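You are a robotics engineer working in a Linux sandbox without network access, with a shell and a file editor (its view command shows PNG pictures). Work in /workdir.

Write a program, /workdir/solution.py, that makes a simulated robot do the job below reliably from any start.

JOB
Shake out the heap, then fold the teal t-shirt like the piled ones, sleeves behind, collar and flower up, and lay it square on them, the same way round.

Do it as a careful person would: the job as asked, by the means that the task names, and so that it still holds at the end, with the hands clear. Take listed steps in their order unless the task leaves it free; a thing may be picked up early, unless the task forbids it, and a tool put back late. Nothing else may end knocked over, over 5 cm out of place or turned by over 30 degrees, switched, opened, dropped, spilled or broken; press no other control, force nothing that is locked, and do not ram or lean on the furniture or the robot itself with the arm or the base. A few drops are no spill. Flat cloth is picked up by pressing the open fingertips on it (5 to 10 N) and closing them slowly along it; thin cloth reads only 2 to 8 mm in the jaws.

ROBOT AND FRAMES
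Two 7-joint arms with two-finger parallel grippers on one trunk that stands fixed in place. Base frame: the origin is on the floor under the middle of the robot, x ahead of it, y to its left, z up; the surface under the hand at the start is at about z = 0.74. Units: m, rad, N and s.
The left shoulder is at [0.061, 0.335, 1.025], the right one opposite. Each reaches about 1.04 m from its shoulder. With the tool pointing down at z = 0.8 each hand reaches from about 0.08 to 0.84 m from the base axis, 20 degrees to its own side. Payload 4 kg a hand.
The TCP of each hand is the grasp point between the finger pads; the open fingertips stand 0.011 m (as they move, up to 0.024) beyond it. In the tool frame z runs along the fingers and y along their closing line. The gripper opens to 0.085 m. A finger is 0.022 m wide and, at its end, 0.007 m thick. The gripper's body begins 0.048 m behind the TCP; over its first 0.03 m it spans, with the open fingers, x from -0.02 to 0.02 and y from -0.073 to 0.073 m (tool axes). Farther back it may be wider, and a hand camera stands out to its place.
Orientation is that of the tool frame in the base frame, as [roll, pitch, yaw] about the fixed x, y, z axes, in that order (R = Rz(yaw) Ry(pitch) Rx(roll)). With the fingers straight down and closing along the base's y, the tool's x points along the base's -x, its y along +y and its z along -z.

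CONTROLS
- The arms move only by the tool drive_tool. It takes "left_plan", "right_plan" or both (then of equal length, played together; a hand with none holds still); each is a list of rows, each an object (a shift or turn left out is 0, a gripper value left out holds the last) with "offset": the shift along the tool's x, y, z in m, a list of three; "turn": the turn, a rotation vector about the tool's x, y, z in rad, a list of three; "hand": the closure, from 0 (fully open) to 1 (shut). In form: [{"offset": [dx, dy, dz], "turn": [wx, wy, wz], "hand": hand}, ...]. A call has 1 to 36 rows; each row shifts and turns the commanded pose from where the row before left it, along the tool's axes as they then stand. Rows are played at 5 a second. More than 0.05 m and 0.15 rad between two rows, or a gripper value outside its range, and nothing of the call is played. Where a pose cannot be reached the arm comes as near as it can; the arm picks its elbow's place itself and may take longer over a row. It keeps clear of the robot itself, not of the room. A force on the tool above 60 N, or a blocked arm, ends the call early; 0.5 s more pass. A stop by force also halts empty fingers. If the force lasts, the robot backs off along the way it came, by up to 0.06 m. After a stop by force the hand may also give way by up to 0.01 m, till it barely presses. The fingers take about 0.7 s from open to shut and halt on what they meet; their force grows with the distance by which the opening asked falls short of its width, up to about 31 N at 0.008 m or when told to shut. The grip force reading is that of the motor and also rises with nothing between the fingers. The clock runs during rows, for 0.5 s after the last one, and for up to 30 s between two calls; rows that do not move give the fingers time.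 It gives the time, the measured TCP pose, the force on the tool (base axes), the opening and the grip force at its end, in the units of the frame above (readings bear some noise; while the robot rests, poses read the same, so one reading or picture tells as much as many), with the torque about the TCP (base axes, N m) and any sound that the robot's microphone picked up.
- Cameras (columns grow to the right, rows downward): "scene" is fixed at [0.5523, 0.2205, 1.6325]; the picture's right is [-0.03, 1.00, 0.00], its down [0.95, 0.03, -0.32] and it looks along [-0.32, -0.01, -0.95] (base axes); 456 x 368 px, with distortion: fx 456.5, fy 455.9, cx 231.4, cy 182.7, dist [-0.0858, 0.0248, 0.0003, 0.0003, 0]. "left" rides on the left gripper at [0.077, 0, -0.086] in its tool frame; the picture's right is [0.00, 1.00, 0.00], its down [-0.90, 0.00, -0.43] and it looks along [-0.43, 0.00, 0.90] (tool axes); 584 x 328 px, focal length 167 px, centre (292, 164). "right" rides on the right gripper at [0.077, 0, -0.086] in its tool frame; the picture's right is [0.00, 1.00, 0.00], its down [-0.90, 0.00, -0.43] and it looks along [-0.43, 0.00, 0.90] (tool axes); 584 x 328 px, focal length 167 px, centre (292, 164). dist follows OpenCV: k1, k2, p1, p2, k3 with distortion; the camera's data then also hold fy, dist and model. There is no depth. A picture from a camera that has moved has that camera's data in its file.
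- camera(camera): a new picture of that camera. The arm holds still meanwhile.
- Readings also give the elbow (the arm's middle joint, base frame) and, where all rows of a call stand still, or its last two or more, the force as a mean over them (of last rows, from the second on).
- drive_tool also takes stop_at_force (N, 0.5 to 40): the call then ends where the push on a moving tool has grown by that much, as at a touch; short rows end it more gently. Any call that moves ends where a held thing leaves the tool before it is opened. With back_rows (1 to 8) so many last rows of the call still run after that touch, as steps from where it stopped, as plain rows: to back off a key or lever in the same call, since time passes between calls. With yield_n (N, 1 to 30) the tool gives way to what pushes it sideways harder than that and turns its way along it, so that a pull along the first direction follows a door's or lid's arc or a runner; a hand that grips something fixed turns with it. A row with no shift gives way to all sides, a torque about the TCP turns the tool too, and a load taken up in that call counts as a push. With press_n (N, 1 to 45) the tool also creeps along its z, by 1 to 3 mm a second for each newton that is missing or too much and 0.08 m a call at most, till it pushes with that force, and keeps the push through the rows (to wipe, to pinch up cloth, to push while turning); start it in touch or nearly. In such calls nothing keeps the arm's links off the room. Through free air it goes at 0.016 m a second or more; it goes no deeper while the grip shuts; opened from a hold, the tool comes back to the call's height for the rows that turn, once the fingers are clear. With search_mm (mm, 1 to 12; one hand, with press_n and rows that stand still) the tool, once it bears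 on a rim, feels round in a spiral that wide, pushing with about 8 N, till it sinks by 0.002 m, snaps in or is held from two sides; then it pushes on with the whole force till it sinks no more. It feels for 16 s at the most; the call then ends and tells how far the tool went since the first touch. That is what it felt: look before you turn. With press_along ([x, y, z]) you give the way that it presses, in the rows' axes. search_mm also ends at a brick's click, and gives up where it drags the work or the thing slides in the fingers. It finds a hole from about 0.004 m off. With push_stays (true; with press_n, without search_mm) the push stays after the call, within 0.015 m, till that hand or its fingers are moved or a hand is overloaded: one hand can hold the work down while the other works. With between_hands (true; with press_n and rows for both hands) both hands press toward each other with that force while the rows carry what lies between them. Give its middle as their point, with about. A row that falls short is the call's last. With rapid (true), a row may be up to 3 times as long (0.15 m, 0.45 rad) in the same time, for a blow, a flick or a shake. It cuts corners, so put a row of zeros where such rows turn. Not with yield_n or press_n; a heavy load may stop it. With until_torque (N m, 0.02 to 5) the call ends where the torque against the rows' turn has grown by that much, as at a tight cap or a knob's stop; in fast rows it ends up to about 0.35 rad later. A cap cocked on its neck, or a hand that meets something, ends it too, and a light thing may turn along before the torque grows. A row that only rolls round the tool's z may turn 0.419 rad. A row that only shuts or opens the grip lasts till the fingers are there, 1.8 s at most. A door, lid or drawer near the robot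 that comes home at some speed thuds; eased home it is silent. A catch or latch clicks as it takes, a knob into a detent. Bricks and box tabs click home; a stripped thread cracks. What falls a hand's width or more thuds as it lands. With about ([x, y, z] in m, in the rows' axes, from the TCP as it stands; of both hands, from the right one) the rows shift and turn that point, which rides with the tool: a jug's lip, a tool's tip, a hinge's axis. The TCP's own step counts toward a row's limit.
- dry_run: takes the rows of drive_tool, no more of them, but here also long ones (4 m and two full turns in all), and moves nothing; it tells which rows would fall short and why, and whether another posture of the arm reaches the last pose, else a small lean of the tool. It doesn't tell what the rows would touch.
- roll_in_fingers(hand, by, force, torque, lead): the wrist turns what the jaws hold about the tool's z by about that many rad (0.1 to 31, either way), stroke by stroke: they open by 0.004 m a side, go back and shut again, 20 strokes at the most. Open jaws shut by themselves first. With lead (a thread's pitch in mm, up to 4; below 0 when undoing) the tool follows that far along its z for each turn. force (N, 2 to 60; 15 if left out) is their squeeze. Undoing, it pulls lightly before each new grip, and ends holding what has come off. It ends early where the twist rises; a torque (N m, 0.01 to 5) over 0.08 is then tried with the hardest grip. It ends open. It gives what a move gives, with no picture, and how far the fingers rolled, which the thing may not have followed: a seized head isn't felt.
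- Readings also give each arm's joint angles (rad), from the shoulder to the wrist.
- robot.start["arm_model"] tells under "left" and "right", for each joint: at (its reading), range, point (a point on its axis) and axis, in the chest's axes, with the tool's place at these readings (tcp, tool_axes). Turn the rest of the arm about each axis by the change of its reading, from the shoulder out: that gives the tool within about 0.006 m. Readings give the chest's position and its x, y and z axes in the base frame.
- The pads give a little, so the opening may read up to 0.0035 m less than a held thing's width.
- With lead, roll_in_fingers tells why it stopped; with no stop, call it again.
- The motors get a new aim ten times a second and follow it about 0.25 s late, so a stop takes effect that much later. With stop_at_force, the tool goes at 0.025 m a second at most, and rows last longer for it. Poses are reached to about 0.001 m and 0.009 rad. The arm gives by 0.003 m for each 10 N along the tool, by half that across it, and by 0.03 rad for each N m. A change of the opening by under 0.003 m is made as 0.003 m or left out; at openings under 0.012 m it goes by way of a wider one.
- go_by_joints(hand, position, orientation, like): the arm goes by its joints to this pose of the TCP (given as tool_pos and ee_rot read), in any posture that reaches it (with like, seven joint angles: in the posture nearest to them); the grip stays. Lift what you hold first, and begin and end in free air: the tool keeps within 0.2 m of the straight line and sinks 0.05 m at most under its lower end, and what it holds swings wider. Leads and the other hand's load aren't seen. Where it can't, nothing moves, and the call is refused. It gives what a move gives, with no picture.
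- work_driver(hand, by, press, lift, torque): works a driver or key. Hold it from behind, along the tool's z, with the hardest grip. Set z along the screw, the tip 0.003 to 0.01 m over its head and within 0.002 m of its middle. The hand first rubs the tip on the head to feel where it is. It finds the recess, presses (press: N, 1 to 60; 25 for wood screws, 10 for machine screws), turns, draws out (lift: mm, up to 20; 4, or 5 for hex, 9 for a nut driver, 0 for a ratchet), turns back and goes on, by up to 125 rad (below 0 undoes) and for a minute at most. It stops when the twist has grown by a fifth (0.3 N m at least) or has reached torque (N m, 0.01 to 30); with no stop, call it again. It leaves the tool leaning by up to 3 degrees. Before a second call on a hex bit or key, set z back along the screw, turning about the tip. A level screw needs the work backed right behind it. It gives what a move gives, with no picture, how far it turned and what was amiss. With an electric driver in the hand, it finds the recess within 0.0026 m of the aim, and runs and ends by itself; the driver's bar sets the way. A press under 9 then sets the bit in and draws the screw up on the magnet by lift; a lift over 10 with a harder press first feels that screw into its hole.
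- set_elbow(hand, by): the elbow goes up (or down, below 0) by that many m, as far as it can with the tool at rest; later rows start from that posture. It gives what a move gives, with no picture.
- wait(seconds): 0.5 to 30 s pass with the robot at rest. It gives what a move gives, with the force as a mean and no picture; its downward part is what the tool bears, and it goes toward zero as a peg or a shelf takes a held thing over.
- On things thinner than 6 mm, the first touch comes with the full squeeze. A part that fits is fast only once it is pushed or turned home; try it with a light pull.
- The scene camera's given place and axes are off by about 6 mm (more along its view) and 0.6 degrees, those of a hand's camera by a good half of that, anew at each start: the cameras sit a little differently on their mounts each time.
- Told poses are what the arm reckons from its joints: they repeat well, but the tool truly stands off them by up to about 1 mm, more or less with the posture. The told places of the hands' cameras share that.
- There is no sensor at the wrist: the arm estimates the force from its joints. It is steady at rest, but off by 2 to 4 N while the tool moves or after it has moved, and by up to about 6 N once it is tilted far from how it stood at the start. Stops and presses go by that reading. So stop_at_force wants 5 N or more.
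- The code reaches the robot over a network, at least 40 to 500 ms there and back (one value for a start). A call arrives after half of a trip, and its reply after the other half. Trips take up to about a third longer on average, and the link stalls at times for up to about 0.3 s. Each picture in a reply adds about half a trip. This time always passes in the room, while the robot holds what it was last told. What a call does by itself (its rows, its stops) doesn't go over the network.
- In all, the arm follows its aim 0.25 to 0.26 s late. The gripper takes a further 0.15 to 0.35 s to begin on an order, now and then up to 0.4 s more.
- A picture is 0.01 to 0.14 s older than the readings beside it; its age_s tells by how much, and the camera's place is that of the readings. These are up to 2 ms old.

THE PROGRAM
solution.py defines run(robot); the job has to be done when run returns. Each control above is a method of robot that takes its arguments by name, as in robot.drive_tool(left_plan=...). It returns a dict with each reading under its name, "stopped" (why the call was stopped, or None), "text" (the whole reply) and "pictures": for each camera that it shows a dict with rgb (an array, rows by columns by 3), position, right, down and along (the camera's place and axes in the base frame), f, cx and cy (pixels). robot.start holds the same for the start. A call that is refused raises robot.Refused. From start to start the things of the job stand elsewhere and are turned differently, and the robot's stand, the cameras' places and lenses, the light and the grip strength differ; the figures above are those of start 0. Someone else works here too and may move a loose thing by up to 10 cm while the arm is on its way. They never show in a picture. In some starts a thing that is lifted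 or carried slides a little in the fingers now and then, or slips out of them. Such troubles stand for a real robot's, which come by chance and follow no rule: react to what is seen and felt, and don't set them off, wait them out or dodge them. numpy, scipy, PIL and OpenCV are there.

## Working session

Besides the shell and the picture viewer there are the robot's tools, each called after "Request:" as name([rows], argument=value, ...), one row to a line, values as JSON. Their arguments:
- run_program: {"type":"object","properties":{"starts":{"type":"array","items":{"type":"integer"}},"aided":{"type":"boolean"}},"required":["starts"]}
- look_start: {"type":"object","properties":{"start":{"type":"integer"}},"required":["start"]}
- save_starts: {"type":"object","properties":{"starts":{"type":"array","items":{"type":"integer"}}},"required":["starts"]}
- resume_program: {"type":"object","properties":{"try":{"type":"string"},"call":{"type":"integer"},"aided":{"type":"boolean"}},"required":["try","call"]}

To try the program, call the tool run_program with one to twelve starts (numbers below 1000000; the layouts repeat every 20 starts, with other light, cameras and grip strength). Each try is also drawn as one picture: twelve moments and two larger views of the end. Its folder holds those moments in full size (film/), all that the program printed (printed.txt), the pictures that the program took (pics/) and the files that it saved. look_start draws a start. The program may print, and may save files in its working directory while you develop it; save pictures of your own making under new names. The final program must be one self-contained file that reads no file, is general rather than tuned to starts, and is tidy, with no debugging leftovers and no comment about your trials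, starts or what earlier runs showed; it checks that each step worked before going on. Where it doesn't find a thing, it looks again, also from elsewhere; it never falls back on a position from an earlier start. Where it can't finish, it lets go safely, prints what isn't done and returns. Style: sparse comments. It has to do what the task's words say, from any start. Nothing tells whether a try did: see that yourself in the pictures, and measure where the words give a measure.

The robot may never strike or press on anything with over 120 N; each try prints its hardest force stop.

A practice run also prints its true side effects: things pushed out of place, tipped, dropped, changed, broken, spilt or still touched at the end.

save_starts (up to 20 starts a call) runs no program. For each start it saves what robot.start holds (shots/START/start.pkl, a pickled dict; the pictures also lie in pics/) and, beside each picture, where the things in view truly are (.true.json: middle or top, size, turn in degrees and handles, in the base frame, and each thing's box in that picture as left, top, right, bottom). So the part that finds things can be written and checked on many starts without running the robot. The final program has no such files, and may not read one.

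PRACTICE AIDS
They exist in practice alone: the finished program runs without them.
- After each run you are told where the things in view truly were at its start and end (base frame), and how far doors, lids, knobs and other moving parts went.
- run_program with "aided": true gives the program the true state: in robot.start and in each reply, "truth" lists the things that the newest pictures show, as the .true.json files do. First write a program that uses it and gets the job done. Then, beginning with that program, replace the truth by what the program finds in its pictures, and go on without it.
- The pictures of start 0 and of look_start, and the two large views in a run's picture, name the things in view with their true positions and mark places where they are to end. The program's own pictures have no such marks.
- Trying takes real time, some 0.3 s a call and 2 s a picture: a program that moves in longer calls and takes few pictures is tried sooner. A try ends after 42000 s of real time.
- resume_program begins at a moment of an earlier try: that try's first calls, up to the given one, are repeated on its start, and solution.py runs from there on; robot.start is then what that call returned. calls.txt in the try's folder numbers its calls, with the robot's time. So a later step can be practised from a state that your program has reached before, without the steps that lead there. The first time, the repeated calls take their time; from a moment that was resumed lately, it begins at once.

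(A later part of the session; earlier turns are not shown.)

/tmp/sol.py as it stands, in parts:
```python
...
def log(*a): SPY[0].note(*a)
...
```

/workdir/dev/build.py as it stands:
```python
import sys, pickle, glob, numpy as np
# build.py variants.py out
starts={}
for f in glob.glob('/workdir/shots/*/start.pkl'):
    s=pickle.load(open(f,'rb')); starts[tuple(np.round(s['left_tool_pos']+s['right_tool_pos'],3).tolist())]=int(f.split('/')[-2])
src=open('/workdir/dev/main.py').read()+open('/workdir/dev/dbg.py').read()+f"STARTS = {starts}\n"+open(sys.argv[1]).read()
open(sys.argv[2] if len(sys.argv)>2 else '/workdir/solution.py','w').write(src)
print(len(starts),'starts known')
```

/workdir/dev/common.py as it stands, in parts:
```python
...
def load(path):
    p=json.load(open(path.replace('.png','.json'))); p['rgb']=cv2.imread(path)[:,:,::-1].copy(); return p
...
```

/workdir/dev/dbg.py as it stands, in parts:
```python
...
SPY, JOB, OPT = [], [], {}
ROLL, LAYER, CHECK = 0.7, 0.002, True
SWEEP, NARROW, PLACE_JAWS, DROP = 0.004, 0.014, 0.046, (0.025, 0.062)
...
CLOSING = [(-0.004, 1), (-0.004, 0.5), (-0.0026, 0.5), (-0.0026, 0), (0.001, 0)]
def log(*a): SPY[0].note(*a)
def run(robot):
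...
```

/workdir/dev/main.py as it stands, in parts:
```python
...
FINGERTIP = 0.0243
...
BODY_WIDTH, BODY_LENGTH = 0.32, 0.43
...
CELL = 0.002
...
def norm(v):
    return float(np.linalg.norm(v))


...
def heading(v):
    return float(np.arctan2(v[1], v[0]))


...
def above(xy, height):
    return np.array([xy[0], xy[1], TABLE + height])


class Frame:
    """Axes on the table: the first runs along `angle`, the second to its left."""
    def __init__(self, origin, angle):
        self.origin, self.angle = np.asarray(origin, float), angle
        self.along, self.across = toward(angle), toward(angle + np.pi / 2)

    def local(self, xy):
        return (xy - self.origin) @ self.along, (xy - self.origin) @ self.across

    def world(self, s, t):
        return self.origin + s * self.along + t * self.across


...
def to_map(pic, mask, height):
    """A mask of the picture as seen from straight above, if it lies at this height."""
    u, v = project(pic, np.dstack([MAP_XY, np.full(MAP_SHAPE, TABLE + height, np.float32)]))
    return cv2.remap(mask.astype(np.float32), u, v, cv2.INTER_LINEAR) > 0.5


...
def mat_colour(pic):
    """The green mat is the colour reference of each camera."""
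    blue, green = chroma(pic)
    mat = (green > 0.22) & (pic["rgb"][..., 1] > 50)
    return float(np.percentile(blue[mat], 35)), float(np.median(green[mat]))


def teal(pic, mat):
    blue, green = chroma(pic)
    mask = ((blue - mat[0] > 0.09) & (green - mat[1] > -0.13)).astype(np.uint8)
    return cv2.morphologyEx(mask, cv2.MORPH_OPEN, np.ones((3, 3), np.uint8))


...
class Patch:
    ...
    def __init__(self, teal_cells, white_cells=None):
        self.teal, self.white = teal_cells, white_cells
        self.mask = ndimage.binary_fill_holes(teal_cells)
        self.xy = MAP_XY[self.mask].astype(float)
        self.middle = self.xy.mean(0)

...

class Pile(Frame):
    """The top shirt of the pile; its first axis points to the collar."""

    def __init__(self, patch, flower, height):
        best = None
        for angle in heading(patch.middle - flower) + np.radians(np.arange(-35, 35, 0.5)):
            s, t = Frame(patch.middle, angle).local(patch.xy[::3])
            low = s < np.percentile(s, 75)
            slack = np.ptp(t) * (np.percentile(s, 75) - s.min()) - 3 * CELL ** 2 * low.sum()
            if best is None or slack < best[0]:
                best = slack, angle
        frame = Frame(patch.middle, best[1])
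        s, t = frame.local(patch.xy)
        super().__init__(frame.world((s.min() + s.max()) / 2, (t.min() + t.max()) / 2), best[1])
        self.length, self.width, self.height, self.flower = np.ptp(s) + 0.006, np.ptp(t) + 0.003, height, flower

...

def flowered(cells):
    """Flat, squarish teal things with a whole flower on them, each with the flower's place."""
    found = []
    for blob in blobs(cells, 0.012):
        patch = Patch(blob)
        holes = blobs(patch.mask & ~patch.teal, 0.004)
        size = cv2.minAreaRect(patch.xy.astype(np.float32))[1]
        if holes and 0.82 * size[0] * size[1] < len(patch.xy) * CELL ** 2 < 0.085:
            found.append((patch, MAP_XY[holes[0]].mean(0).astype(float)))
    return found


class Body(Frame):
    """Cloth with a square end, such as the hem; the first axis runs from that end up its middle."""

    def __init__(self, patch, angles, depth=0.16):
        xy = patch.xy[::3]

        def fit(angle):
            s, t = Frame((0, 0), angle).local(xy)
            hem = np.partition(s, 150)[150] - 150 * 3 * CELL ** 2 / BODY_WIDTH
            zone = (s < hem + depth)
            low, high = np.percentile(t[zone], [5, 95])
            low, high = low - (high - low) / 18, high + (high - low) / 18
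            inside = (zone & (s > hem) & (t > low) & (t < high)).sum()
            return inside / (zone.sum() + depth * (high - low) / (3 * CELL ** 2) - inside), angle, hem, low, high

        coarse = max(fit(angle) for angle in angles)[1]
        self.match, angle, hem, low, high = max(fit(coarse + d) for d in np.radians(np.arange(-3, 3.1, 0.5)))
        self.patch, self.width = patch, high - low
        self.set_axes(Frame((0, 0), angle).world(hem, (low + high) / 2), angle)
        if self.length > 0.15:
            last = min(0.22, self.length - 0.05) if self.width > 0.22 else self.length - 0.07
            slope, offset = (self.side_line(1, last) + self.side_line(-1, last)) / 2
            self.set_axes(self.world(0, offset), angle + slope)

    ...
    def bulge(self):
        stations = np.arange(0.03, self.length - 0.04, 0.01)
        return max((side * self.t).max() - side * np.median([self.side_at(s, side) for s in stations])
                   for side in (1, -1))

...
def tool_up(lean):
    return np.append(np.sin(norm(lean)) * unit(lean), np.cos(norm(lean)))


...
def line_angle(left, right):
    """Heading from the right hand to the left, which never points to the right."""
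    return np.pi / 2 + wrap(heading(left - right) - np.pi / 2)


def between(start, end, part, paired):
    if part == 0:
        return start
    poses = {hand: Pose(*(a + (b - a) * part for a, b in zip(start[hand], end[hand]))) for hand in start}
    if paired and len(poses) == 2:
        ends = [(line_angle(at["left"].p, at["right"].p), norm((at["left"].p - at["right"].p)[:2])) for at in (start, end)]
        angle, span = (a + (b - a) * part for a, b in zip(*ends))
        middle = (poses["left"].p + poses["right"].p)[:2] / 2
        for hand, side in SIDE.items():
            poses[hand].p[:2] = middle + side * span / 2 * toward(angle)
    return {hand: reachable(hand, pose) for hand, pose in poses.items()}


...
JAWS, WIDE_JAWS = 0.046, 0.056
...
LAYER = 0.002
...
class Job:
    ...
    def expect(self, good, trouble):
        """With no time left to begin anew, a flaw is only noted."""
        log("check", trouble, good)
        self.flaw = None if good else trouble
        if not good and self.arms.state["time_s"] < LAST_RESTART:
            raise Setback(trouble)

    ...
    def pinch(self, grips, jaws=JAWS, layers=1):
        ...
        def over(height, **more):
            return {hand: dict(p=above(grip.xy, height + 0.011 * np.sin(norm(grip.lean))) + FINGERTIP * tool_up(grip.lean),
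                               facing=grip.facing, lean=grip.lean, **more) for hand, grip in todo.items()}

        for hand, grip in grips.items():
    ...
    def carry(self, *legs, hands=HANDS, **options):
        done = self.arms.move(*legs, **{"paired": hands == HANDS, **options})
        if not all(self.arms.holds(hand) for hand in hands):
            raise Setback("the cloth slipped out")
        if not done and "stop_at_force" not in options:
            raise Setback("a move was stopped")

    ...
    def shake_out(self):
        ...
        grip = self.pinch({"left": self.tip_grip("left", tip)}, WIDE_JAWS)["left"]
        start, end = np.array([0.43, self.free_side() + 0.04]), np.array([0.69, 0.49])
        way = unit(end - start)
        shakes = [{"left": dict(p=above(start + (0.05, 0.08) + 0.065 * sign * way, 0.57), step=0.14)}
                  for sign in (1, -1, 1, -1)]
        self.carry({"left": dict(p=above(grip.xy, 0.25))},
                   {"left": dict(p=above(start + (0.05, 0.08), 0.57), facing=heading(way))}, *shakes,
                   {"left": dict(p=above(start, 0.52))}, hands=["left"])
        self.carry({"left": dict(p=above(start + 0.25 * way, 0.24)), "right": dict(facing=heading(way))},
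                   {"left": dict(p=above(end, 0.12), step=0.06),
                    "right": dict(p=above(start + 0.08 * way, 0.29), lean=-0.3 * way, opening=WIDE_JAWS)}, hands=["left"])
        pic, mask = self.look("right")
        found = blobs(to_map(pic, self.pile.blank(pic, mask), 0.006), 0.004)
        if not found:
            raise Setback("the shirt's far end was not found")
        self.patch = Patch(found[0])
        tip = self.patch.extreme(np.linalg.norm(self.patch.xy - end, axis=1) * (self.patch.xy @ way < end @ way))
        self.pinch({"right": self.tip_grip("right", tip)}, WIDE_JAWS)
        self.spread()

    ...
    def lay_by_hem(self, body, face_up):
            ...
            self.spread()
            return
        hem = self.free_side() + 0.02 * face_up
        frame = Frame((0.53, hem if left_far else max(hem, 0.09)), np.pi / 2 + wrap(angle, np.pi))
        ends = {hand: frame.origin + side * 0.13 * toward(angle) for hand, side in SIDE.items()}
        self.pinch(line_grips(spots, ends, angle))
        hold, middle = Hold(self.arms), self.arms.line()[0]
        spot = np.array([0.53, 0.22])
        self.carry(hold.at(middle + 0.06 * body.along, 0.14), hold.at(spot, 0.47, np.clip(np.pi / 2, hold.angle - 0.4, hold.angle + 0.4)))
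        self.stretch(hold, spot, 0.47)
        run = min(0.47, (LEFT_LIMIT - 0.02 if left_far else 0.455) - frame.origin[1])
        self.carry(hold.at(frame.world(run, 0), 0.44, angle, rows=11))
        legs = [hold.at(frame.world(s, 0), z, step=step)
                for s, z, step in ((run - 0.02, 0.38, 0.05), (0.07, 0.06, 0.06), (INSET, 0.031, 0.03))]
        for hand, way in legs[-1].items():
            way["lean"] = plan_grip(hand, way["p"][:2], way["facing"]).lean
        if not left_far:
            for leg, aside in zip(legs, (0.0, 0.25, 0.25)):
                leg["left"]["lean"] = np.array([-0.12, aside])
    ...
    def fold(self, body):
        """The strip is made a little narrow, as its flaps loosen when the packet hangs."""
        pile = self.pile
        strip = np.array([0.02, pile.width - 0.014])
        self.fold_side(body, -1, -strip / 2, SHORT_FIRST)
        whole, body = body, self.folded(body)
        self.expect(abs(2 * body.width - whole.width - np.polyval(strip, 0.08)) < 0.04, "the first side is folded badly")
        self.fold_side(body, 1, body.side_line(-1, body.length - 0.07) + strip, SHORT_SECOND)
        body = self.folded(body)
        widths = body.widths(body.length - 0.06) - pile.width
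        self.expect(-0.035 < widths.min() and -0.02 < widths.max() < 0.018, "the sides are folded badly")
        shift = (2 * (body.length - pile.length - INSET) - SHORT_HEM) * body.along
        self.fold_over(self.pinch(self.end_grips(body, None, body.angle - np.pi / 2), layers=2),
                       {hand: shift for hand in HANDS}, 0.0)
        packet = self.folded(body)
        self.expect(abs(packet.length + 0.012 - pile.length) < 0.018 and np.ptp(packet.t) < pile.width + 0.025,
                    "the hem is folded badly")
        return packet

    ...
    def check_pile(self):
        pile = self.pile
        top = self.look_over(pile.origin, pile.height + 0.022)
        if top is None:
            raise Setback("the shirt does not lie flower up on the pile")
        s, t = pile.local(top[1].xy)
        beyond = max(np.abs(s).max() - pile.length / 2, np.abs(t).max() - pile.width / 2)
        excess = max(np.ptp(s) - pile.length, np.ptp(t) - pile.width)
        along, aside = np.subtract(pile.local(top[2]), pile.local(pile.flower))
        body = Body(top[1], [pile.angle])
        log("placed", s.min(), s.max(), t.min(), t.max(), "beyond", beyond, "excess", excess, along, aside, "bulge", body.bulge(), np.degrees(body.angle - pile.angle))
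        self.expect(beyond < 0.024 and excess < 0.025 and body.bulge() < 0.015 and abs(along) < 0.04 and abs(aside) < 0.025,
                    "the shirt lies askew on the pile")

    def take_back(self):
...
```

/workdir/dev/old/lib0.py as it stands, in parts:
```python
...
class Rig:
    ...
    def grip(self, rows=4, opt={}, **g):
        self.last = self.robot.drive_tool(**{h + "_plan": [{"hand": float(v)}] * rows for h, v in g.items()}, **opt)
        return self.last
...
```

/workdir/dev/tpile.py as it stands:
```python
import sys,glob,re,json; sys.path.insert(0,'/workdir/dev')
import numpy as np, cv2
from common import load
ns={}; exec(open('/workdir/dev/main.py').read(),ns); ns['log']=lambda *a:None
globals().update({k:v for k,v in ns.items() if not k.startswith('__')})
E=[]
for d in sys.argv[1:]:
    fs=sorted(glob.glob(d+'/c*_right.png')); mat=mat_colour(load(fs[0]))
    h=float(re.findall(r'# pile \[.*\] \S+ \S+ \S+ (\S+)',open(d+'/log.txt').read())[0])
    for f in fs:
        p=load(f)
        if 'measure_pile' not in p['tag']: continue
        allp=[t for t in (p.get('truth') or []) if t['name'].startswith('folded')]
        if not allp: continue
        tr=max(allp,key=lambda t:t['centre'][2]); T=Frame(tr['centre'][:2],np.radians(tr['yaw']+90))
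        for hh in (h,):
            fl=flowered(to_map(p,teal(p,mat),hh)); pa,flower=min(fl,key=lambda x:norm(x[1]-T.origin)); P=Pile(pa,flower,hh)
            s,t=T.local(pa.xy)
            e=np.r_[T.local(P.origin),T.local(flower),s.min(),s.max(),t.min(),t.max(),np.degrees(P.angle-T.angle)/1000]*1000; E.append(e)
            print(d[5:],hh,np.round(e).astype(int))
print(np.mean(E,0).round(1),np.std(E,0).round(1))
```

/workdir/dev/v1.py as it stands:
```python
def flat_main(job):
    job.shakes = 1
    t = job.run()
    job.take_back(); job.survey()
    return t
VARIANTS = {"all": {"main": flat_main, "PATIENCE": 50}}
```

```bash
cd /workdir; python3 dev/tpile.py runs/011_* runs/013_* 2>&1 | tail -30; grep -h "" runs/013_start119/calls.txt | head -5; ls runs/013_start119 | grep -v "^c[0-9]"
```

```text
011_start110 0.043 [  -4    0  -30    1 -110  100  -91   88   -1]
011_start110 0.043 [  -4    0  -31    1 -110  100  -90   87   -1]
011_start111 0.046 [  -1    3  -25    5 -106  105  -86   93    1]
011_start111 0.046 [   0    4  -25    6 -105  105  -85   93    0]
011_start115 0.044 [   1    3  -25    5 -104  105  -88   91   -1]
011_start115 0.044 [   0    4  -26    5 -105  105  -86   91   -1]
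011_start116 0.041 [  -6    5  -30    6 -111   99  -85   94   -1]
011_start116 0.041 [  -5    5  -30    7 -111  101  -84   95    0]
011_start117 0.048 [  -1   -2  -27    2 -106  105  -91   89    1]
011_start117 0.048 [   0    2  -26    2 -106  105  -90   89   -2]
011_start118 0.043 [   1    4  -24    7 -104  106  -85   93    0]
011_start118 0.043 [   1    2  -24    6 -104  106  -84   93    2]
013_start100 0.042 [   2    3  -25    2 -105  108  -90   92   -1]
013_start100 0.042 [   1    0  -25    2 -105  107  -89   91    0]
013_start101 0.042 [  -1    4  -26    6 -106  104  -86   93    0]
013_start101 0.042 [   0    4  -25    6 -105  105  -86   92   -1]
013_start103 0.044 [  -1    1  -26    5 -108  105  -88   91    2]
013_start103 0.044 [  -1    2  -27    5 -106  105  -87   91    1]
013_start107 0.044 [   3    2  -24    3 -103  108  -90   91   -1]
013_start107 0.044 [   3    2  -24    2 -104  108  -89   90   -1]
013_start114 0.045 [  -2    4  -27    4 -107  104  -86   92   -1]
013_start114 0.045 [  -2    4  -28    3 -107  104  -86   92   -1]
013_start114 0.045 [  -1    4  -27    4 -106  102  -86   92   -1]
013_start119 0.041 [  -5    0  -30    2 -110   99  -90   89   -1]
013_start119 0.041 [  -5    1  -31    2 -112   99  -90   88   -2]
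[  -1.1    2.4  -26.7    3.8 -106.7  104.   -87.5   91.2   -0.5] [2.4 1.7 2.3 1.9 2.4 2.6 2.2 1.9 1. ]
1 9.1 s go_by_joints
2 17.4 s go_by_joints
3 18.5 s drive_tool
4 18.8 s camera
5 19.1 s camera
calls.txt
film
film.png
log.txt
pics
printed.txt
solution.py
```

```bash
cd /workdir; python3 - <<'EOF'
import json,glob
for d in sorted(glob.glob('/workdir/runs/01[13]_*')):
    print(d[-12:]); last=None
    for f in sorted(glob.glob(d+'/c[0-9]*.json')):
        m=json.load(open(f)); t=m.get('truth') or []
        ps=[x for x in t if x['name'].startswith('folded')]
        if len(ps)<2: continue
        ps.sort(key=lambda x:-x['centre'][2])
        key=[(tuple(x['centre']),x['yaw']) for x in ps]
        if key!=last: print('   ',f.split('/')[-1],m['tag'],key); last=key
EOF
```

```text
011_start110
    c004_left.json fetch_test/get_ready [((0.446, -0.183, 0.78), -95.0), ((0.443, -0.196, 0.759), -98.0)]
    c128_scene.json fetch_test/place [((0.445, -0.183, 0.78), -95.0), ((0.443, -0.196, 0.759), -98.0)]
011_start111
    c004_left.json get_ready [((0.42, -0.208, 0.78), -91.0), ((0.419, -0.218, 0.759), -93.0)]
011_start115
    c004_left.json fetch_test/get_ready [((0.439, -0.164, 0.78), -87.0), ((0.44, -0.171, 0.759), -89.0)]
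    c150_right.json fetch_test/check_pile/look_over [((0.439, -0.164, 0.78), -87.0), ((0.44, -0.171, 0.759), -90.0)]
    c161_scene.json take_back/fetch/press_shut [((0.439, -0.164, 0.78), -87.0), ((0.44, -0.171, 0.759), -89.0)]
011_start116
    c004_left.json get_ready [((0.43, -0.159, 0.78), -96.0), ((0.427, -0.173, 0.759), -99.0)]
011_start117
    c004_left.json fetch_test/get_ready [((0.433, -0.221, 0.78), -83.0), ((0.435, -0.225, 0.759), -86.0)]
011_start118
    c004_left.json get_ready [((0.422, -0.186, 0.78), -92.0), ((0.42, -0.197, 0.759), -95.0)]
    c133_right.json check_pile/look_over [((0.421, -0.186, 0.78), -92.0), ((0.42, -0.197, 0.759), -95.0)]
013_start100
    c004_left.json get_ready [((0.442, -0.136, 0.78), -109.0), ((0.436, -0.142, 0.759), -111.0)]
    c149_scene.json place [((0.441, -0.136, 0.78), -109.0), ((0.436, -0.142, 0.759), -111.0)]
013_start101
    c004_left.json get_ready [((0.42, -0.247, 0.78), -99.0), ((0.417, -0.26, 0.759), -102.0)]
013_start103
    c004_left.json get_ready [((0.42, -0.251, 0.78), -93.0), ((0.418, -0.263, 0.759), -96.0)]
013_start107
    c004_left.json get_ready [((0.422, -0.227, 0.78), -88.0), ((0.422, -0.235, 0.759), -91.0)]
013_start114
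    c004_left.json get_ready [((0.399, -0.221, 0.78), -89.0), ((0.398, -0.229, 0.759), -91.0)]
013_start119
    c004_left.json get_ready [((0.418, -0.231, 0.78), -97.0), ((0.416, -0.245, 0.759), -100.0)]
```

```bash
cd /workdir; cat > dev/tpile2.py <<'EOF'
import sys,glob,re,json; sys.path.insert(0,'/workdir/dev')
import numpy as np, cv2
from common import load
ns={}; exec(open('/workdir/dev/main.py').read(),ns); ns['log']=lambda *a:None
globals().update({k:v for k,v in ns.items() if not k.startswith('__')})
E=[]
for d in sys.argv[1:]:
    fs=sorted(glob.glob(d+'/c*_right.png'))
    if not fs: continue
    mat=mat_colour(load(fs[0]))
    hs=re.findall(r'# pile \[.*\] \S+ \S+ \S+ (\S+)',open(d+'/log.txt').read())
    if not hs: continue
    h=float(hs[0])
    for f in fs:
        p=load(f)
        if 'measure_pile' not in p.get('tag',''): continue
        allp=[t for t in (p.get('truth') or []) if t['name'].startswith('folded')]
        if not allp: continue
        tr=max(allp,key=lambda t:t['centre'][2]); T=Frame(tr['centre'][:2],np.radians(tr['yaw']+90))
        for hh in (h-0.0005,h,h+0.0005):
            fl=flowered(to_map(p,teal(p,mat),hh)); pa,flower=min(fl,key=lambda x:norm(x[1]-T.origin)); P=Pile(pa,flower,hh)
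            B=Body(pa,heading(pa.middle-flower)+np.radians(np.arange(-36,37,3)),0.15)
            e=np.degrees([P.angle-T.angle,B.angle-T.angle,heading(pa.middle-flower)-T.angle]); E.append(e)
        print(d[5:],np.round(E[-3:],1).T.tolist())
print(np.mean(E,0).round(2),np.std(E,0).round(2),np.abs(E).max(0))
EOF
python3 dev/tpile2.py runs/00[89]_* runs/011_* runs/013_* 2>&1 | tail -60
```

```text
009_start12 [[-0.3, -1.5, 1.1], [0.1, 0.1, 0.0], [-4.3, -4.0, -3.9]]
009_start12 [[0.6, 1.7, 0.8], [0.1, -0.0, 0.1], [-3.4, -3.3, -3.7]]
009_start13 [[1.2, 0.7, 0.7], [0.0, -0.2, -0.2], [-6.3, -6.3, -6.3]]
009_start13 [[-2.1, 0.3, 0.7], [0.1, 0.2, -0.4], [-4.6, -4.7, -4.8]]
009_start2 [[-0.4, -0.7, 0.3], [0.2, 0.2, 0.3], [-5.9, -6.2, -6.2]]
009_start2 [[0.3, 0.4, 0.0], [-0.1, -0.2, 0.0], [-4.7, -4.6, -4.5]]
009_start4 [[0.6, 0.2, 0.2], [0.5, 0.5, 0.7], [-4.9, -4.8, -4.8]]
009_start5 [[-1.2, -1.7, -0.2], [-0.7, -0.7, -1.1], [-6.2, -6.2, -6.2]]
009_start5 [[0.4, -1.8, -1.4], [-0.1, -0.0, 0.2], [-6.6, -6.8, -6.4]]
009_start8 [[-0.3, -0.6, -2.3], [-1.5, -1.0, -1.0], [-4.8, -4.6, -4.8]]
011_start110 [[0.6, -1.5, -1.0], [0.3, 0.1, -0.1], [-5.4, -5.5, -5.5]]
011_start110 [[-0.3, -1.1, -1.1], [-0.1, -0.1, 0.0], [-5.3, -5.1, -5.1]]
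011_start111 [[0.2, 1.1, 0.2], [-0.1, 0.3, 0.3], [-6.3, -6.4, -5.8]]
011_start111 [[0.6, 0.2, 0.3], [0.9, 0.9, 0.7], [-6.4, -6.3, -6.2]]
011_start115 [[-0.2, -0.9, -0.5], [-0.5, -0.5, -0.2], [-4.7, -4.9, -5.0]]
011_start115 [[-1.0, -1.0, -0.6], [-0.7, 0.0, 0.2], [-4.5, -4.5, -4.6]]
011_start116 [[-0.5, -0.5, 0.9], [0.6, 0.3, 0.4], [-4.5, -4.5, -4.6]]
011_start116 [[-1.4, 0.4, -1.8], [0.7, 0.7, 0.8], [-4.4, -4.6, -4.3]]
011_start117 [[-0.3, 0.7, -2.1], [0.2, -0.2, -0.2], [-5.8, -5.8, -5.6]]
011_start117 [[-0.9, -1.7, -1.0], [0.5, 0.6, 0.6], [-4.9, -5.2, -5.5]]
011_start118 [[1.9, -0.2, 2.1], [-0.8, -1.2, -1.2], [-6.1, -6.2, -6.4]]
011_start118 [[1.8, 1.9, 1.7], [-0.4, -0.8, -0.7], [-5.2, -5.1, -4.8]]
013_start100 [[0.1, -1.4, -1.3], [0.6, 0.4, 0.4], [-4.4, -4.4, -4.3]]
013_start100 [[-0.1, 0.5, 1.0], [0.4, 0.3, 0.4], [-4.1, -4.0, -4.0]]
013_start101 [[-0.0, -0.3, -0.1], [-0.6, -0.6, -0.5], [-5.5, -5.3, -5.6]]
013_start101 [[-0.5, -1.2, -0.8], [-0.5, -0.6, -0.4], [-5.5, -5.7, -5.8]]
013_start103 [[-0.7, 1.7, 1.9], [-1.3, -1.0, -0.9], [-7.2, -7.3, -7.1]]
013_start103 [[-0.4, 0.5, 0.5], [0.5, 0.2, 0.4], [-5.4, -5.5, -5.5]]
013_start107 [[-1.6, -1.1, -1.5], [-0.2, -0.1, -0.2], [-5.6, -5.6, -5.5]]
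013_start107 [[-1.4, -1.3, -1.4], [0.1, 0.5, 0.6], [-4.9, -4.8, -4.9]]
013_start114 [[-1.1, -1.1, -0.9], [0.4, 0.0, 0.1], [-5.1, -5.1, -4.9]]
013_start114 [[-0.8, -0.8, -0.7], [0.5, -0.1, -0.1], [-3.8, -3.8, -3.7]]
013_start114 [[1.0, -1.1, -0.9], [0.3, 0.7, 0.4], [-4.0, -4.1, -3.9]]
013_start119 [[-1.6, -0.7, -0.0], [-0.6, -0.8, -0.7], [-6.1, -6.2, -6.0]]
013_start119 [[0.6, -2.4, -2.8], [-0.3, -0.6, -0.7], [-5.9, -5.9, -5.8]]
[-0.3  -0.05 -5.22] [1.06 0.54 0.88] [2.80231732 1.46418188 7.30283463]
```

```bash
cd /workdir/dev; python3 - <<'EOF'
s=open('main.py').read()
def rep(a,b,n=1):
    global s
    assert s.count(a)==n,(a,s.count(a))
    s=s.replace(a,b)
i=s.index('class Pile(Frame):'); j=s.index('def flowered(cells):'); k=s.index('class Body(Frame):'); l=s.index('# Arms\n')
pile,flow,body=s[i:j],s[j:k],s[k:l]
s=s[:i]+flow+body+pile+s[l:]
rep('''        best = None
        for angle in heading(patch.middle - flower) + np.radians(np.arange(-35, 35, 0.5)):
            s, t = Frame(patch.middle, angle).local(patch.xy[::3])
            low = s < np.percentile(s, 75)
            slack = np.ptp(t) * (np.percentile(s, 75) - s.min()) - 3 * CELL ** 2 * low.sum()
            if best is None or slack < best[0]:
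                best = slack, angle
        frame = Frame(patch.middle, best[1])
        s, t = frame.local(patch.xy)
        super().__init__(frame.world((s.min() + s.max()) / 2, (t.min() + t.max()) / 2), best[1])
''','''        body = Body(patch, heading(patch.middle - flower) + np.radians(np.arange(-36, 37, 3)))
        s, t = body.s, body.t
        super().__init__(body.world((s.min() + s.max()) / 2, (t.min() + t.max()) / 2), body.angle)
''')
rep('''    def __init__(self, patch, angles, depth=0.16):
        xy = patch.xy[::3]

        def fit(angle):
            s, t = Frame((0, 0), angle).local(xy)
            hem = np.partition(s, 150)[150] - 150 * 3 * CELL ** 2 / BODY_WIDTH
            zone = (s < hem + depth)
''','''    def __init__(self, patch, angles):
        xy, area, depth = patch.xy[::3], 3 * CELL ** 2, 0.16

        def fit(angle):
            s, t = Frame((0, 0), angle).local(xy)
            hem = np.partition(s, 150)[150] - 150 * area / BODY_WIDTH
            zone = s < hem + depth
''')
rep("depth * (high - low) / (3 * CELL ** 2) - inside)","depth * (high - low) / area - inside)")
rep('''        ends = [(line_angle(at["left"].p, at["right"].p), norm((at["left"].p - at["right"].p)[:2])) for at in (start, end)]
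''','''        ends = [(line_angle(at["left"].p, at["right"].p), norm((at["left"].p - at["right"].p)[:2]))
                for at in (start, end)]
''')
rep('''            return {hand: dict(p=above(grip.xy, height + 0.011 * np.sin(norm(grip.lean))) + FINGERTIP * tool_up(grip.lean),
                               facing=grip.facing, lean=grip.lean, **more) for hand, grip in todo.items()}
''','''            return {hand: dict(p=above(xy, height + 0.011 * np.sin(norm(lean))) + FINGERTIP * tool_up(lean),
                               facing=facing, lean=lean, **more) for hand, (xy, facing, lean) in todo.items()}
''')
rep('''        self.carry({"left": dict(p=above(start + 0.25 * way, 0.24)), "right": dict(facing=heading(way))},
                   {"left": dict(p=above(end, 0.12), step=0.06),
                    "right": dict(p=above(start + 0.08 * way, 0.29), lean=-0.3 * way, opening=WIDE_JAWS)}, hands=["left"])
''','''        self.carry({"left": dict(p=above(start + 0.25 * way, 0.24)), "right": dict(facing=heading(way))},
                   {"left": dict(p=above(end, 0.12), step=0.06),
                    "right": dict(p=above(start + 0.08 * way, 0.29), lean=-0.3 * way, opening=WIDE_JAWS)},
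                   hands=["left"])
''')
rep('''        self.carry(hold.at(middle + 0.06 * body.along, 0.14), hold.at(spot, 0.47, np.clip(np.pi / 2, hold.angle - 0.4, hold.angle + 0.4)))
''','''        self.carry(hold.at(middle + 0.06 * body.along, 0.14),
                   hold.at(spot, 0.47, np.clip(np.pi / 2, hold.angle - 0.4, hold.angle + 0.4)))
''')
rep('''        self.expect(abs(2 * body.width - whole.width - np.polyval(strip, 0.08)) < 0.04, "the first side is folded badly")
''','''        self.expect(abs(2 * body.width - whole.width - np.polyval(strip, 0.08)) < 0.04,
                    "the first side is folded badly")
''')
rep('''        self.expect(beyond < 0.024 and excess < 0.025 and body.bulge() < 0.015 and abs(along) < 0.04 and abs(aside) < 0.025,
                    "the shirt lies askew on the pile")
''','''        self.expect(beyond < 0.024 and excess < 0.025 and bulge < 0.015 and abs(along) < 0.04 and abs(aside) < 0.025,
                    "the shirt lies askew on the pile")
''')
rep('''        body = Body(top[1], [pile.angle])
        log("placed", s.min(), s.max(), t.min(), t.max(), "beyond", beyond, "excess", excess, along, aside, "bulge", body.bulge(), np.degrees(body.angle - pile.angle))
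''','''        bulge = Body(top[1], [pile.angle]).bulge()
        log("placed", s.min(), s.max(), t.min(), t.max(), "beyond", beyond, "excess", excess, along, aside, "bulge", bulge)
''')
open('main.py','w').write(s)
d=open('dbg.py').read()
i=d.index('ROLL, LAYER, CHECK'); j=d.index('def log(')
open('dbg.py','w').write(d[:i]+d[j:])
EOF
cat > final.py <<'EOF'
import re,sys
src=''.join(l for l in open('/workdir/dev/main.py') if not re.match(r'\s*log\(',l))
open(sys.argv[1] if len(sys.argv)>1 else '/workdir/solution.py','w').write(src)
EOF
python3 final.py /tmp/final.py; awk 'length>120 {print FILENAME": "FNR": "length}' /tmp/final.py; python3 -m pyflakes /tmp/final.py 2>&1 | head; wc -l /tmp/final.py
cd ..; sed -i 's/,0.15)$/)/' dev/tpile2.py; python3 dev/tpile2.py runs/00[89]_* runs/011_* runs/013_* 2>&1 | tail -1; python3 dev/tpile.py runs/011_* runs/013_* 2>&1 | tail -1
```

```text
python3.13: No module named pyflakes
982 /tmp/final.py
[-0.07 -0.07 -5.22] [0.52 0.52 0.88] [1.32845161 1.32845161 7.30283463]
 -8.750e+01  9.120e+01 -1.000e-01] [2.5 2.  2.3 1.9 2.4 2.6 2.2 1.9 0.6]
```

```bash
cd /workdir/dev; cat tfin.py; cat fin.py; cat v4.py; sed -n 1,60p sim.py
```

```text
import sys,glob,re,json; sys.path.insert(0,'/workdir/dev')
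import numpy as np, cv2
from common import load
ns={}; exec(open('/workdir/dev/main.py').read(),ns); ns['log']=lambda *a:None
globals().update({k:v for k,v in ns.items() if not k.startswith('__')})
for d in sys.argv[1:]:
    fs=sorted(glob.glob(d+'/c*_right.png')); mat=mat_colour(load(fs[0]))
    h=float(re.findall(r'# pile \[.*\] \S+ \S+ \S+ (\S+)',open(d+'/log.txt').read())[0])
    for f in fs:
        p=load(f)
        if 'measure_pile' in p['tag']: pile=Pile(*flowered(to_map(p,teal(p,mat),h))[0],h)
        if 'check_pile' in p['tag']:
            pa,fl=flowered(to_map(p,teal(p,mat),h+0.022))[0]; s,t=pile.local(pa.xy); b=Body(pa,[pile.angle])
            print(d[5:],np.round([pile.length,pile.width,max(np.abs(s).max()-pile.length/2,np.abs(t).max()-pile.width/2),np.ptp(s)-pile.length,np.ptp(t)-pile.width,b.bulge(),b.match,np.degrees(b.angle-pile.angle)],3))
import sys,glob,re; sys.path.insert(0,'/workdir/dev')
from common import *
# fin.py out rundirs...: last right-camera view over the pile, in the pile's frame, with the true pile outline
ims=[]
for d in sys.argv[2:]:
    fs=sorted(glob.glob(d+'/c*_right.png'))
    for f in fs[::-1]:
        p=load(f)
        if 'check_pile' in p['tag']: break
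    n=int(d.split('start')[1].strip('/'))%20
    tr={t['name']:t for t in (p.get('truth') or [])[::-1]}
    allp=[t for t in (p.get('truth') or []) if t['name'].startswith('folded')]
    if allp: pile=max(allp,key=lambda t:t['centre'][2]); c=np.array(pile['centre'][:2]); a=np.radians(pile['yaw']+90)
    else:
        m=re.findall(r'# pile \[(.*), (.*)\] (\S+)',open(d+'/log.txt').read())[-1]; c=np.array([float(m[0]),float(m[1])]); a=np.radians(float(m[2]))
    res=0.0008; S,T=np.meshgrid(np.arange(0.18,-0.18,-res),np.arange(0.15,-0.15,-res),indexing='ij'); u=np.array([np.cos(a),np.sin(a)]); v=np.array([-u[1],u[0]])
    P=c+S[...,None]*u+T[...,None]*v; U,V=project(p,np.dstack([P,np.full_like(S,0.808)]))
    im=cv2.remap(p['rgb'],U.astype('f4'),V.astype('f4'),cv2.INTER_CUBIC); im=np.clip(im*(135/np.percentile(im[150:300,130:250,1],40)),0,255).astype('u1')
    px=lambda s,t:(int((0.15-t)/res),int((0.18-s)/res))
    cv2.rectangle(im,px(0.1145,0.0945),px(-0.1145,-0.0945),(255,255,0),1); cv2.rectangle(im,px(0.1395,0.1195),px(-0.1395,-0.1195),(255,0,0),1)
    t=tr.get('teal t-shirt')
    if t:
        for k,q in zip('HHSSN',t['own_corners']+[t['neck']]):
            q=px((np.array(q[:2])-c)@u,(np.array(q[:2])-c)@v); cv2.circle(im,q,3,(255,0,0),-1); cv2.putText(im,k,(q[0]+3,q[1]),0,0.5,(255,0,0))
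        cv2.putText(im,f"top {t['top_z']} open {t['lies_open']}",(4,im.shape[0]-6),0,0.5,(255,255,255),1)
    cv2.putText(im,d.split('/')[-1]+' '+f[-14:-4],(4,14),0,0.5,(255,255,255),1); ims.append(im)
cols=min(4,len(ims)) if len(ims)!=6 else 3
while len(ims)%cols: ims.append(ims[0]*0)
save(sys.argv[1],np.vstack([np.hstack(ims[i:i+cols]) for i in range(0,len(ims),cols)]))
def fetch_test(job):
    trouble = job.run()
    log("FETCH TEST", trouble)
    job.take_back()
    job.survey()
    job.look_over(job.pile.origin, job.pile.height)
    job.rest()
SMALL = dict(PLACE=(0.011, 0.04))
VARIANTS = {"all": dict(real=9000), 110: dict(main=fetch_test), 111: dict(SMALL, LEAST_LAYS=2), 115: dict(SMALL, TAPER=0.03, main=fetch_test),
            116: dict(), 117: dict(SMALL, main=fetch_test), 118: dict(TAPER=0.03)}
"""My own rough cloth simulator + stand-in robot, for testing program logic only."""
import sys, os, pickle, json, time, importlib.util, traceback
os.environ['OMP_NUM_THREADS']='1'; os.environ['OPENBLAS_NUM_THREADS']='1'
import numpy as np, cv2, scipy.sparse as sp
cv2.setNumThreads(1)
from scipy.spatial import Delaunay, cKDTree
from scipy.spatial.transform import Rotation as Rot
Z=0.74
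HALF=[(0.16,0),(0.16,0.255),(0.185,0.235),(0.235,0.32),(0.16,0.395),(0.05,0.43),(0.025,0.42)]
POLY=np.array(HALF+[(-x,y) for x,y in HALF[::-1]])
def cross(a,b): return np.stack([a[:,1]*b[:,2]-a[:,2]*b[:,1],a[:,2]*b[:,0]-a[:,0]*b[:,2],a[:,0]*b[:,1]-a[:,1]*b[:,0]],1)
def dot(a,b): return np.einsum('ij,ij->i',a,b)
class Cloth:
    def __init__(s,rng,h=0.022,bend=float(os.environ.get('BEND',0.017))):
        pts=[]
        for a,b in zip(POLY,np.roll(POLY,-1,0)):
            n=max(1,int(round(np.linalg.norm(b-a)/h))); pts+=[a+(b-a)*i/n for i in range(n)]
        P=POLY.astype('f4')
        for j,x in enumerate(np.arange(-12,13)*h*0.866):
            for y in np.arange(0,0.45,h)+(j%2)*h/2:
                if cv2.pointPolygonTest(P,(float(x),float(y)),True)>0.55*h: pts.append((x,y))
        s.uv=uv=np.array(pts); T=Delaunay(uv).simplices
        e1=uv[T[:,1]]-uv[T[:,0]]; e2=uv[T[:,2]]-uv[T[:,0]]; A=(e1[:,0]*e2[:,1]-e1[:,1]*e2[:,0])/2
        keep=np.array([cv2.pointPolygonTest(P,tuple(map(float,c)),True)>0.002 for c in uv[T].mean(1)])&(np.abs(A)>2e-5)
        T=np.where((A>0)[:,None],T,T[:,::-1])[keep]; s.T=T; n=s.n=len(uv)
        ed={}
        for t in T:
            for k in range(3): ed.setdefault(tuple(sorted((t[k],t[(k+1)%3]))),[]).append(t[(k+2)%3])
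        E=np.array(list(ed)); m=len(E); s.L=np.linalg.norm(uv[E[:,0]]-uv[E[:,1]],axis=1)
        s.D=sp.csr_matrix((np.tile([1.,-1.],m),E.ravel(),np.arange(m+1)*2),shape=(m,n)); s.Dt=s.D.T.tocsr()
        K=np.zeros((n,n)); area=np.abs(A[keep]).sum()/n
        def cot(a,b): return (a@b)/abs(a[0]*b[1]-a[1]*b[0])
        for (i,j),o in ed.items():
            if len(o)==2:
                e0=uv[j]-uv[i]; a,b,c,d=uv[o[0]]-uv[i],uv[o[1]]-uv[i],uv[o[0]]-uv[j],uv[o[1]]-uv[j]
                c1,c2,c3,c4=cot(e0,a),cot(e0,b),cot(-e0,c),cot(-e0,d); k=np.array([c3+c4,c1+c2,-c1-c3,-c2-c4])
                AA=(abs(e0[0]*a[1]-e0[1]*a[0])+abs(e0[0]*b[1]-e0[1]*b[0]))/2; ix=[i,j,o[0],o[1]]
                K[np.ix_(ix,ix)]+=np.outer(k,k)/AA
        s.K=sp.csr_matrix(K*9.81*bend**3/area)
        s.key=[int(np.argmin(np.linalg.norm(uv-p,axis=1))) for p in [(-0.16,0),(0.16,0),(-0.235,0.32),(0.235,0.32),(0,0.42)]]
        s.far=np.linalg.norm(uv[:,None]-uv[T].mean(1)[None],axis=2)>1.45*h
        s.x=np.c_[uv,np.zeros(n)]; s.v=np.zeros((n,3)); s.box=None; s.k=0; s.xc=None; s.pull=np.zeros((n,3))
    def floor(s,x):
        z=np.where((x[:,0]>0.22)|(x[:,2]>Z-0.004)&(x[:,0]>0.215),Z+0.001,0.0)
        if s.box is not None:
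            c,a=s.box; d=x[:,:2]-c; u=np.abs(d@a); w=np.abs(d@[-a[1],a[0]])
            z=z+0.05*np.clip(np.minimum(0.122-u,0.102-w)/0.012,0,1)
        return z
    def step(s,idx,tgt):
        x,v=s.x,s.v; dt=0.0008; sub=5; H=0.004
        if s.xc is None or np.abs((x-s.xc)-(x-s.xc).mean(0)).max()>0.004:
            pr=cKDTree(x).sparse_distance_matrix(cKDTree(x[s.T].mean(1)),0.024,output_type='ndarray')
            ok=s.far[pr['i'],pr['j']]; s.pi,s.pj=pr['i'][ok],pr['j'][ok]; s.xc=x.copy()
        C=None
        if len(s.pi):
            a=x[s.T[:,0]]; e1=x[s.T[:,1]]-a; e2=x[s.T[:,2]]-a; N=cross(e1,e2); nn=np.sqrt(dot(N,N))[:,None]+1e-12; N/=nn
            r=x[s.pi]-a[s.pj]; d=dot(r,N[s.pj]); k=np.flatnonzero(np.abs(d)<H+0.003)
            j=s.pj[k]; r=r[k]; b1=dot(r,(cross(e2,N)/nn)[j]); b2=dot(r,(cross(N,e1)/nn)[j])
            ok=(b1>-0.12)&(b2>-0.12)&(b1+b2<1.12); k=k[ok]; m=len(k)
            if m:
```

```bash
cd /workdir/dev; python3 build.py v1.py /tmp/sol.py; mkdir -p /tmp/s1; cd /tmp/s1; (time SOL=/tmp/sol.py INIT=flat ANG=0 timeout 550 python3 /workdir/dev/sim.py 6) 2>&1 | tail -8; grep "^#" /tmp/sim/start6/log.txt | cut -c1-170 | tail -40
```

```text
32 starts known
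end: the shirt does not lie flower up on the pile
seed 6 t=139 awake=37 real=30 edges(mm) near 97 far -192 right -457 left 408 top 18 neck [-0.186  0.41 ]

real	0m30.143s
user	0m29.411s
sys	0m0.617s
# options 6 {'main': <function flat_main at 0x7f3ff55c39c0>, 'PATIENCE': 50}
# pile [0.437, -0.25] -9.557 0.222 0.174 0.052
# pile seen [-0.0, 0.0]
# body 0.993 0.308 0.415 90.0 [0.525, 0.107]
# petals 0 0 0 0.415 False
# ready? 0.415 0.306 0.0
# side -1 {left: [0.313, -0.196], right: [0.021, -0.137]} {left: [-0.193, 0.0], right: [-0.091, 0.0]}
# drift left [0.004, -0.0] 0.011
# drift right [0.002, -0.002] 0.01
# pile seen [-0.0, 0.0]
# folded 0.984 0.224 0.405 90.0 [0.497, 0.109] [0.222, 0.222, 0.222, 0.222, 0.222, 0.222, 0.222, 0.26, 0.278, 0.294, 0.282, 0.246]
# check the first side is folded badly True
# side 1 {left: [0.307, 0.156], right: [0.019, 0.095]} {left: [0.183, -0.0], right: [0.073, -0.0]}
# drift left [-0.006, 0.002] 0.01
# drift right [-0.004, -0.004] 0.014
# pile seen [-0.0, 0.0]
# folded 0.961 0.159 0.405 90.099 [0.517, 0.111] [0.16, 0.156, 0.158, 0.158, 0.158, 0.158, 0.158, 0.158, 0.158, 0.158, 0.162, 0.162]
# check the sides are folded badly True
# drift left [0.008, -0.006] 0.006
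# drift right [-0.0, -0.004] 0.028
# pile seen [-0.0, 0.0]
# folded 0.957 0.161 0.203 91.434 [0.519, 0.302] [0.162, 0.158, 0.158, 0.162, 0.156, 0.156]
# check the hem is folded badly True
# pile [0.437, -0.25] -9.463 0.221 0.174 0.052
# drift left [0.008, -0.002] 0.017
# drift right [-0.002, -0.0] 0.016
# setback the shirt does not lie flower up on the pile
# pile seen None
# pile seen [-0.0, 0.0]
# END the shirt does not lie flower up on the pile
```

```bash
cd /workdir/dev; echo 'VARIANTS = {"all": dict(real=16000, blind=True)}' > v6.py; python3 build.py v6.py
```

```text
32 starts known
```

Request:
run_program(starts=[202,204,205,206,208,209], aided=false)

```text
start 202: the program ran to its end; ended at 272 s after 108 calls; force stops 0; side effects: none; picture: runs/014_start202/film.png
truly, at the start (base frame, m): teal t-shirt middle [0.435, 0.313, 0.775], its own corners (two of the hem, then the upper outer ends) [[0.428, 0.269, 0.741], [0.408, 0.319, 0.742], [0.426, 0.428, 0.741], [0.493, 0.273, 0.741]], the middle of its top edge [0.436, 0.342, 0.797], 18% lying open; folded teal t-shirt middle [0.445, -0.301, 0.78], turned -86.0 degrees
truly, at the end (base frame, m): teal t-shirt middle [0.422, -0.297, 0.807], its own corners (two of the hem, then the upper outer ends) [[0.5, -0.212, 0.796], [0.494, -0.329, 0.821], [0.474, -0.325, 0.827], [0.436, -0.251, 0.815]], the middle of its top edge [0.533, -0.298, 0.792], 28% lying open; folded teal t-shirt middle [0.445, -0.301, 0.78], turned -86.0 degrees; folded teal t-shirt middle [0.447, -0.307, 0.759], turned -88.0 degrees; pile board middle [0.444, -0.306, 0.744], turned -87.0 degrees
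truly, parts that move: stock room door turns from 0 (shut) to 100 (open) degrees: 92 at the start, 92 to 92 on the way, 92 at the end; stock room door lever turns from 0 (shut) to 40 (open) degrees: -0 at the start, -0 to -0 on the way, -0 at the end
end: None

start 204: the program ran to its end; ended at 277 s after 107 calls; force stops 0; side effects: none; picture: runs/014_start204/film.png
truly, at the start (base frame, m): teal t-shirt middle [0.435, 0.313, 0.775], its own corners (two of the hem, then the upper outer ends) [[0.428, 0.269, 0.741], [0.408, 0.319, 0.742], [0.426, 0.428, 0.741], [0.493, 0.273, 0.741]], the middle of its top edge [0.436, 0.342, 0.797], 18% lying open; folded teal t-shirt middle [0.46, -0.196, 0.78], turned -86.0 degrees; folded teal t-shirt middle [0.462, -0.202, 0.759], turned -88.0 degrees; pile board middle [0.459, -0.201, 0.744], turned -87.0 degrees
truly, at the end (base frame, m): teal t-shirt middle [0.45, -0.185, 0.806], its own corners (two of the hem, then the upper outer ends) [[0.527, -0.128, 0.801], [0.532, -0.245, 0.792], [0.52, -0.194, 0.816], [0.499, -0.177, 0.801]], the middle of its top edge [0.565, -0.181, 0.792], 27% lying open; folded teal t-shirt middle [0.465, -0.184, 0.78], turned -86.0 degrees; folded teal t-shirt middle [0.467, -0.19, 0.759], turned -89.0 degrees; pile board middle [0.464, -0.188, 0.744], turned -87.0 degrees
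truly, parts that move: stock room door turns from 0 (shut) to 100 (open) degrees: 92 at the start, 92 to 92 on the way, 92 at the end; stock room door lever turns from 0 (shut) to 40 (open) degrees: -0 at the start, -0 to -0 on the way, -0 at the end
end: None

start 205: the program ran to its end; ended at 276 s after 107 calls; force stops 0; side effects: none; picture: runs/014_start205/film.png
truly, at the start (base frame, m): teal t-shirt middle [0.438, 0.335, 0.772], its own corners (two of the hem, then the upper outer ends) [[0.359, 0.331, 0.741], [0.431, 0.34, 0.741], [0.487, 0.237, 0.741], [0.383, 0.412, 0.741]], the middle of its top edge [0.522, 0.313, 0.745], 20% lying open; folded teal t-shirt middle [0.461, -0.135, 0.78], turned -102.0 degrees; folded teal t-shirt middle [0.458, -0.146, 0.759], turned -105.0 degrees; pile board middle [0.459, -0.14, 0.744], turned -104.0 degrees
truly, at the end (base frame, m): teal t-shirt middle [0.433, -0.124, 0.807], its own corners (two of the hem, then the upper outer ends) [[0.531, -0.111, 0.797], [0.51, -0.187, 0.806], [0.453, -0.084, 0.809], [0.485, -0.087, 0.807]], the middle of its top edge [0.537, -0.171, 0.792], 26% lying open; folded teal t-shirt middle [0.461, -0.135, 0.78], turned -102.0 degrees; folded teal t-shirt middle [0.458, -0.146, 0.759], turned -105.0 degrees; pile board middle [0.459, -0.14, 0.744], turned -104.0 degrees
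truly, parts that move: stock room door turns from 0 (shut) to 100 (open) degrees: 92 at the start, 92 to 92 on the way, 92 at the end
end: None

start 206: the program ran to its end; ended at 311 s after 119 calls; force stops 0; side effects: none; picture: runs/014_start206/film.png
truly, at the start (base frame, m): teal t-shirt middle [0.435, 0.339, 0.775], its own corners (two of the hem, then the upper outer ends) [[0.442, 0.383, 0.741], [0.462, 0.333, 0.742], [0.445, 0.223, 0.741], [0.377, 0.379, 0.741]], the middle of its top edge [0.434, 0.309, 0.797], 18% lying open; folded teal t-shirt middle [0.467, -0.148, 0.78], turned -107.0 degrees; folded teal t-shirt middle [0.463, -0.155, 0.759], turned -109.0 degrees; pile board middle [0.465, -0.152, 0.744], turned -108.0 degrees
truly, at the end (base frame, m): teal t-shirt middle [0.454, -0.138, 0.807], its own corners (two of the hem, then the upper outer ends) [[0.547, -0.135, 0.801], [0.508, -0.212, 0.794], [0.514, -0.168, 0.823], [0.47, -0.086, 0.812]], the middle of its top edge [0.565, -0.186, 0.792], 28% lying open; folded teal t-shirt middle [0.467, -0.148, 0.78], turned -107.0 degrees; folded teal t-shirt middle [0.463, -0.155, 0.759], turned -109.0 degrees; pile board middle [0.465, -0.152, 0.744], turned -108.0 degrees
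truly, parts that move: stock room door turns from 0 (shut) to 100 (open) degrees: 92 at the start, 92 to 92 on the way, 92 at the end; stock room door lever turns from 0 (shut) to 40 (open) degrees: -0 at the start, -0 to -0 on the way, -0 at the end
end: None

start 208: the program ran to its end; ended at 251 s after 108 calls; force stops 0; side effects: none; picture: runs/014_start208/film.png
truly, at the start (base frame, m): teal t-shirt middle [0.435, 0.339, 0.775], its own corners (two of the hem, then the upper outer ends) [[0.442, 0.383, 0.741], [0.462, 0.333, 0.742], [0.445, 0.223, 0.741], [0.377, 0.379, 0.741]], the middle of its top edge [0.434, 0.309, 0.797], 18% lying open; folded teal t-shirt middle [0.406, -0.191, 0.78], turned -87.0 degrees; folded teal t-shirt middle [0.407, -0.198, 0.759], turned -89.0 degrees; pile board middle [0.405, -0.196, 0.744], turned -88.0 degrees
truly, at the end (base frame, m): teal t-shirt middle [0.387, -0.192, 0.806], its own corners (two of the hem, then the upper outer ends) [[0.462, -0.124, 0.792], [0.46, -0.241, 0.792], [0.439, -0.191, 0.798], [0.444, -0.193, 0.805]], the middle of its top edge [0.512, -0.198, 0.792], 29% lying open; folded teal t-shirt middle [0.406, -0.191, 0.78], turned -87.0 degrees; folded teal t-shirt middle [0.407, -0.198, 0.759], turned -89.0 degrees; pile board middle [0.405, -0.196, 0.744], turned -88.0 degrees
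truly, parts that move: stock room door turns from 0 (shut) to 100 (open) degrees: 92 at the start, 92 to 92 on the way, 92 at the end; stock room door lever turns from 0 (shut) to 40 (open) degrees: -0 at the start, -0 to -0 on the way, -0 at the end
end: None

start 209: the program ran to its end; ended at 232 s after 96 calls; force stops 0; side effects: none; picture: runs/014_start209/film.png
truly, at the start (base frame, m): teal t-shirt middle [0.438, 0.335, 0.772], its own corners (two of the hem, then the upper outer ends) [[0.359, 0.331, 0.741], [0.431, 0.34, 0.741], [0.487, 0.237, 0.741], [0.383, 0.412, 0.741]], the middle of its top edge [0.522, 0.313, 0.745], 20% lying open
truly, at the end (base frame, m): teal t-shirt middle [0.411, -0.305, 0.806], its own corners (two of the hem, then the upper outer ends) [[0.489, -0.271, 0.796], [0.468, -0.366, 0.808], [0.463, -0.312, 0.798], [0.486, -0.317, 0.799]], the middle of its top edge [0.528, -0.343, 0.792], 29% lying open; folded teal t-shirt middle [0.426, -0.308, 0.78], turned -97.0 degrees; folded teal t-shirt middle [0.423, -0.322, 0.759], turned -99.0 degrees; pile board middle [0.424, -0.313, 0.744], turned -98.0 degrees
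truly, parts that move: stock room door turns from 0 (shut) to 100 (open) degrees: 92 at the start, 92 to 92 on the way, 92 at the end; stock room door lever turns from 0 (shut) to 40 (open) degrees: -0 at the start, -0 to -0 on the way, -0 at the end
end: None
```

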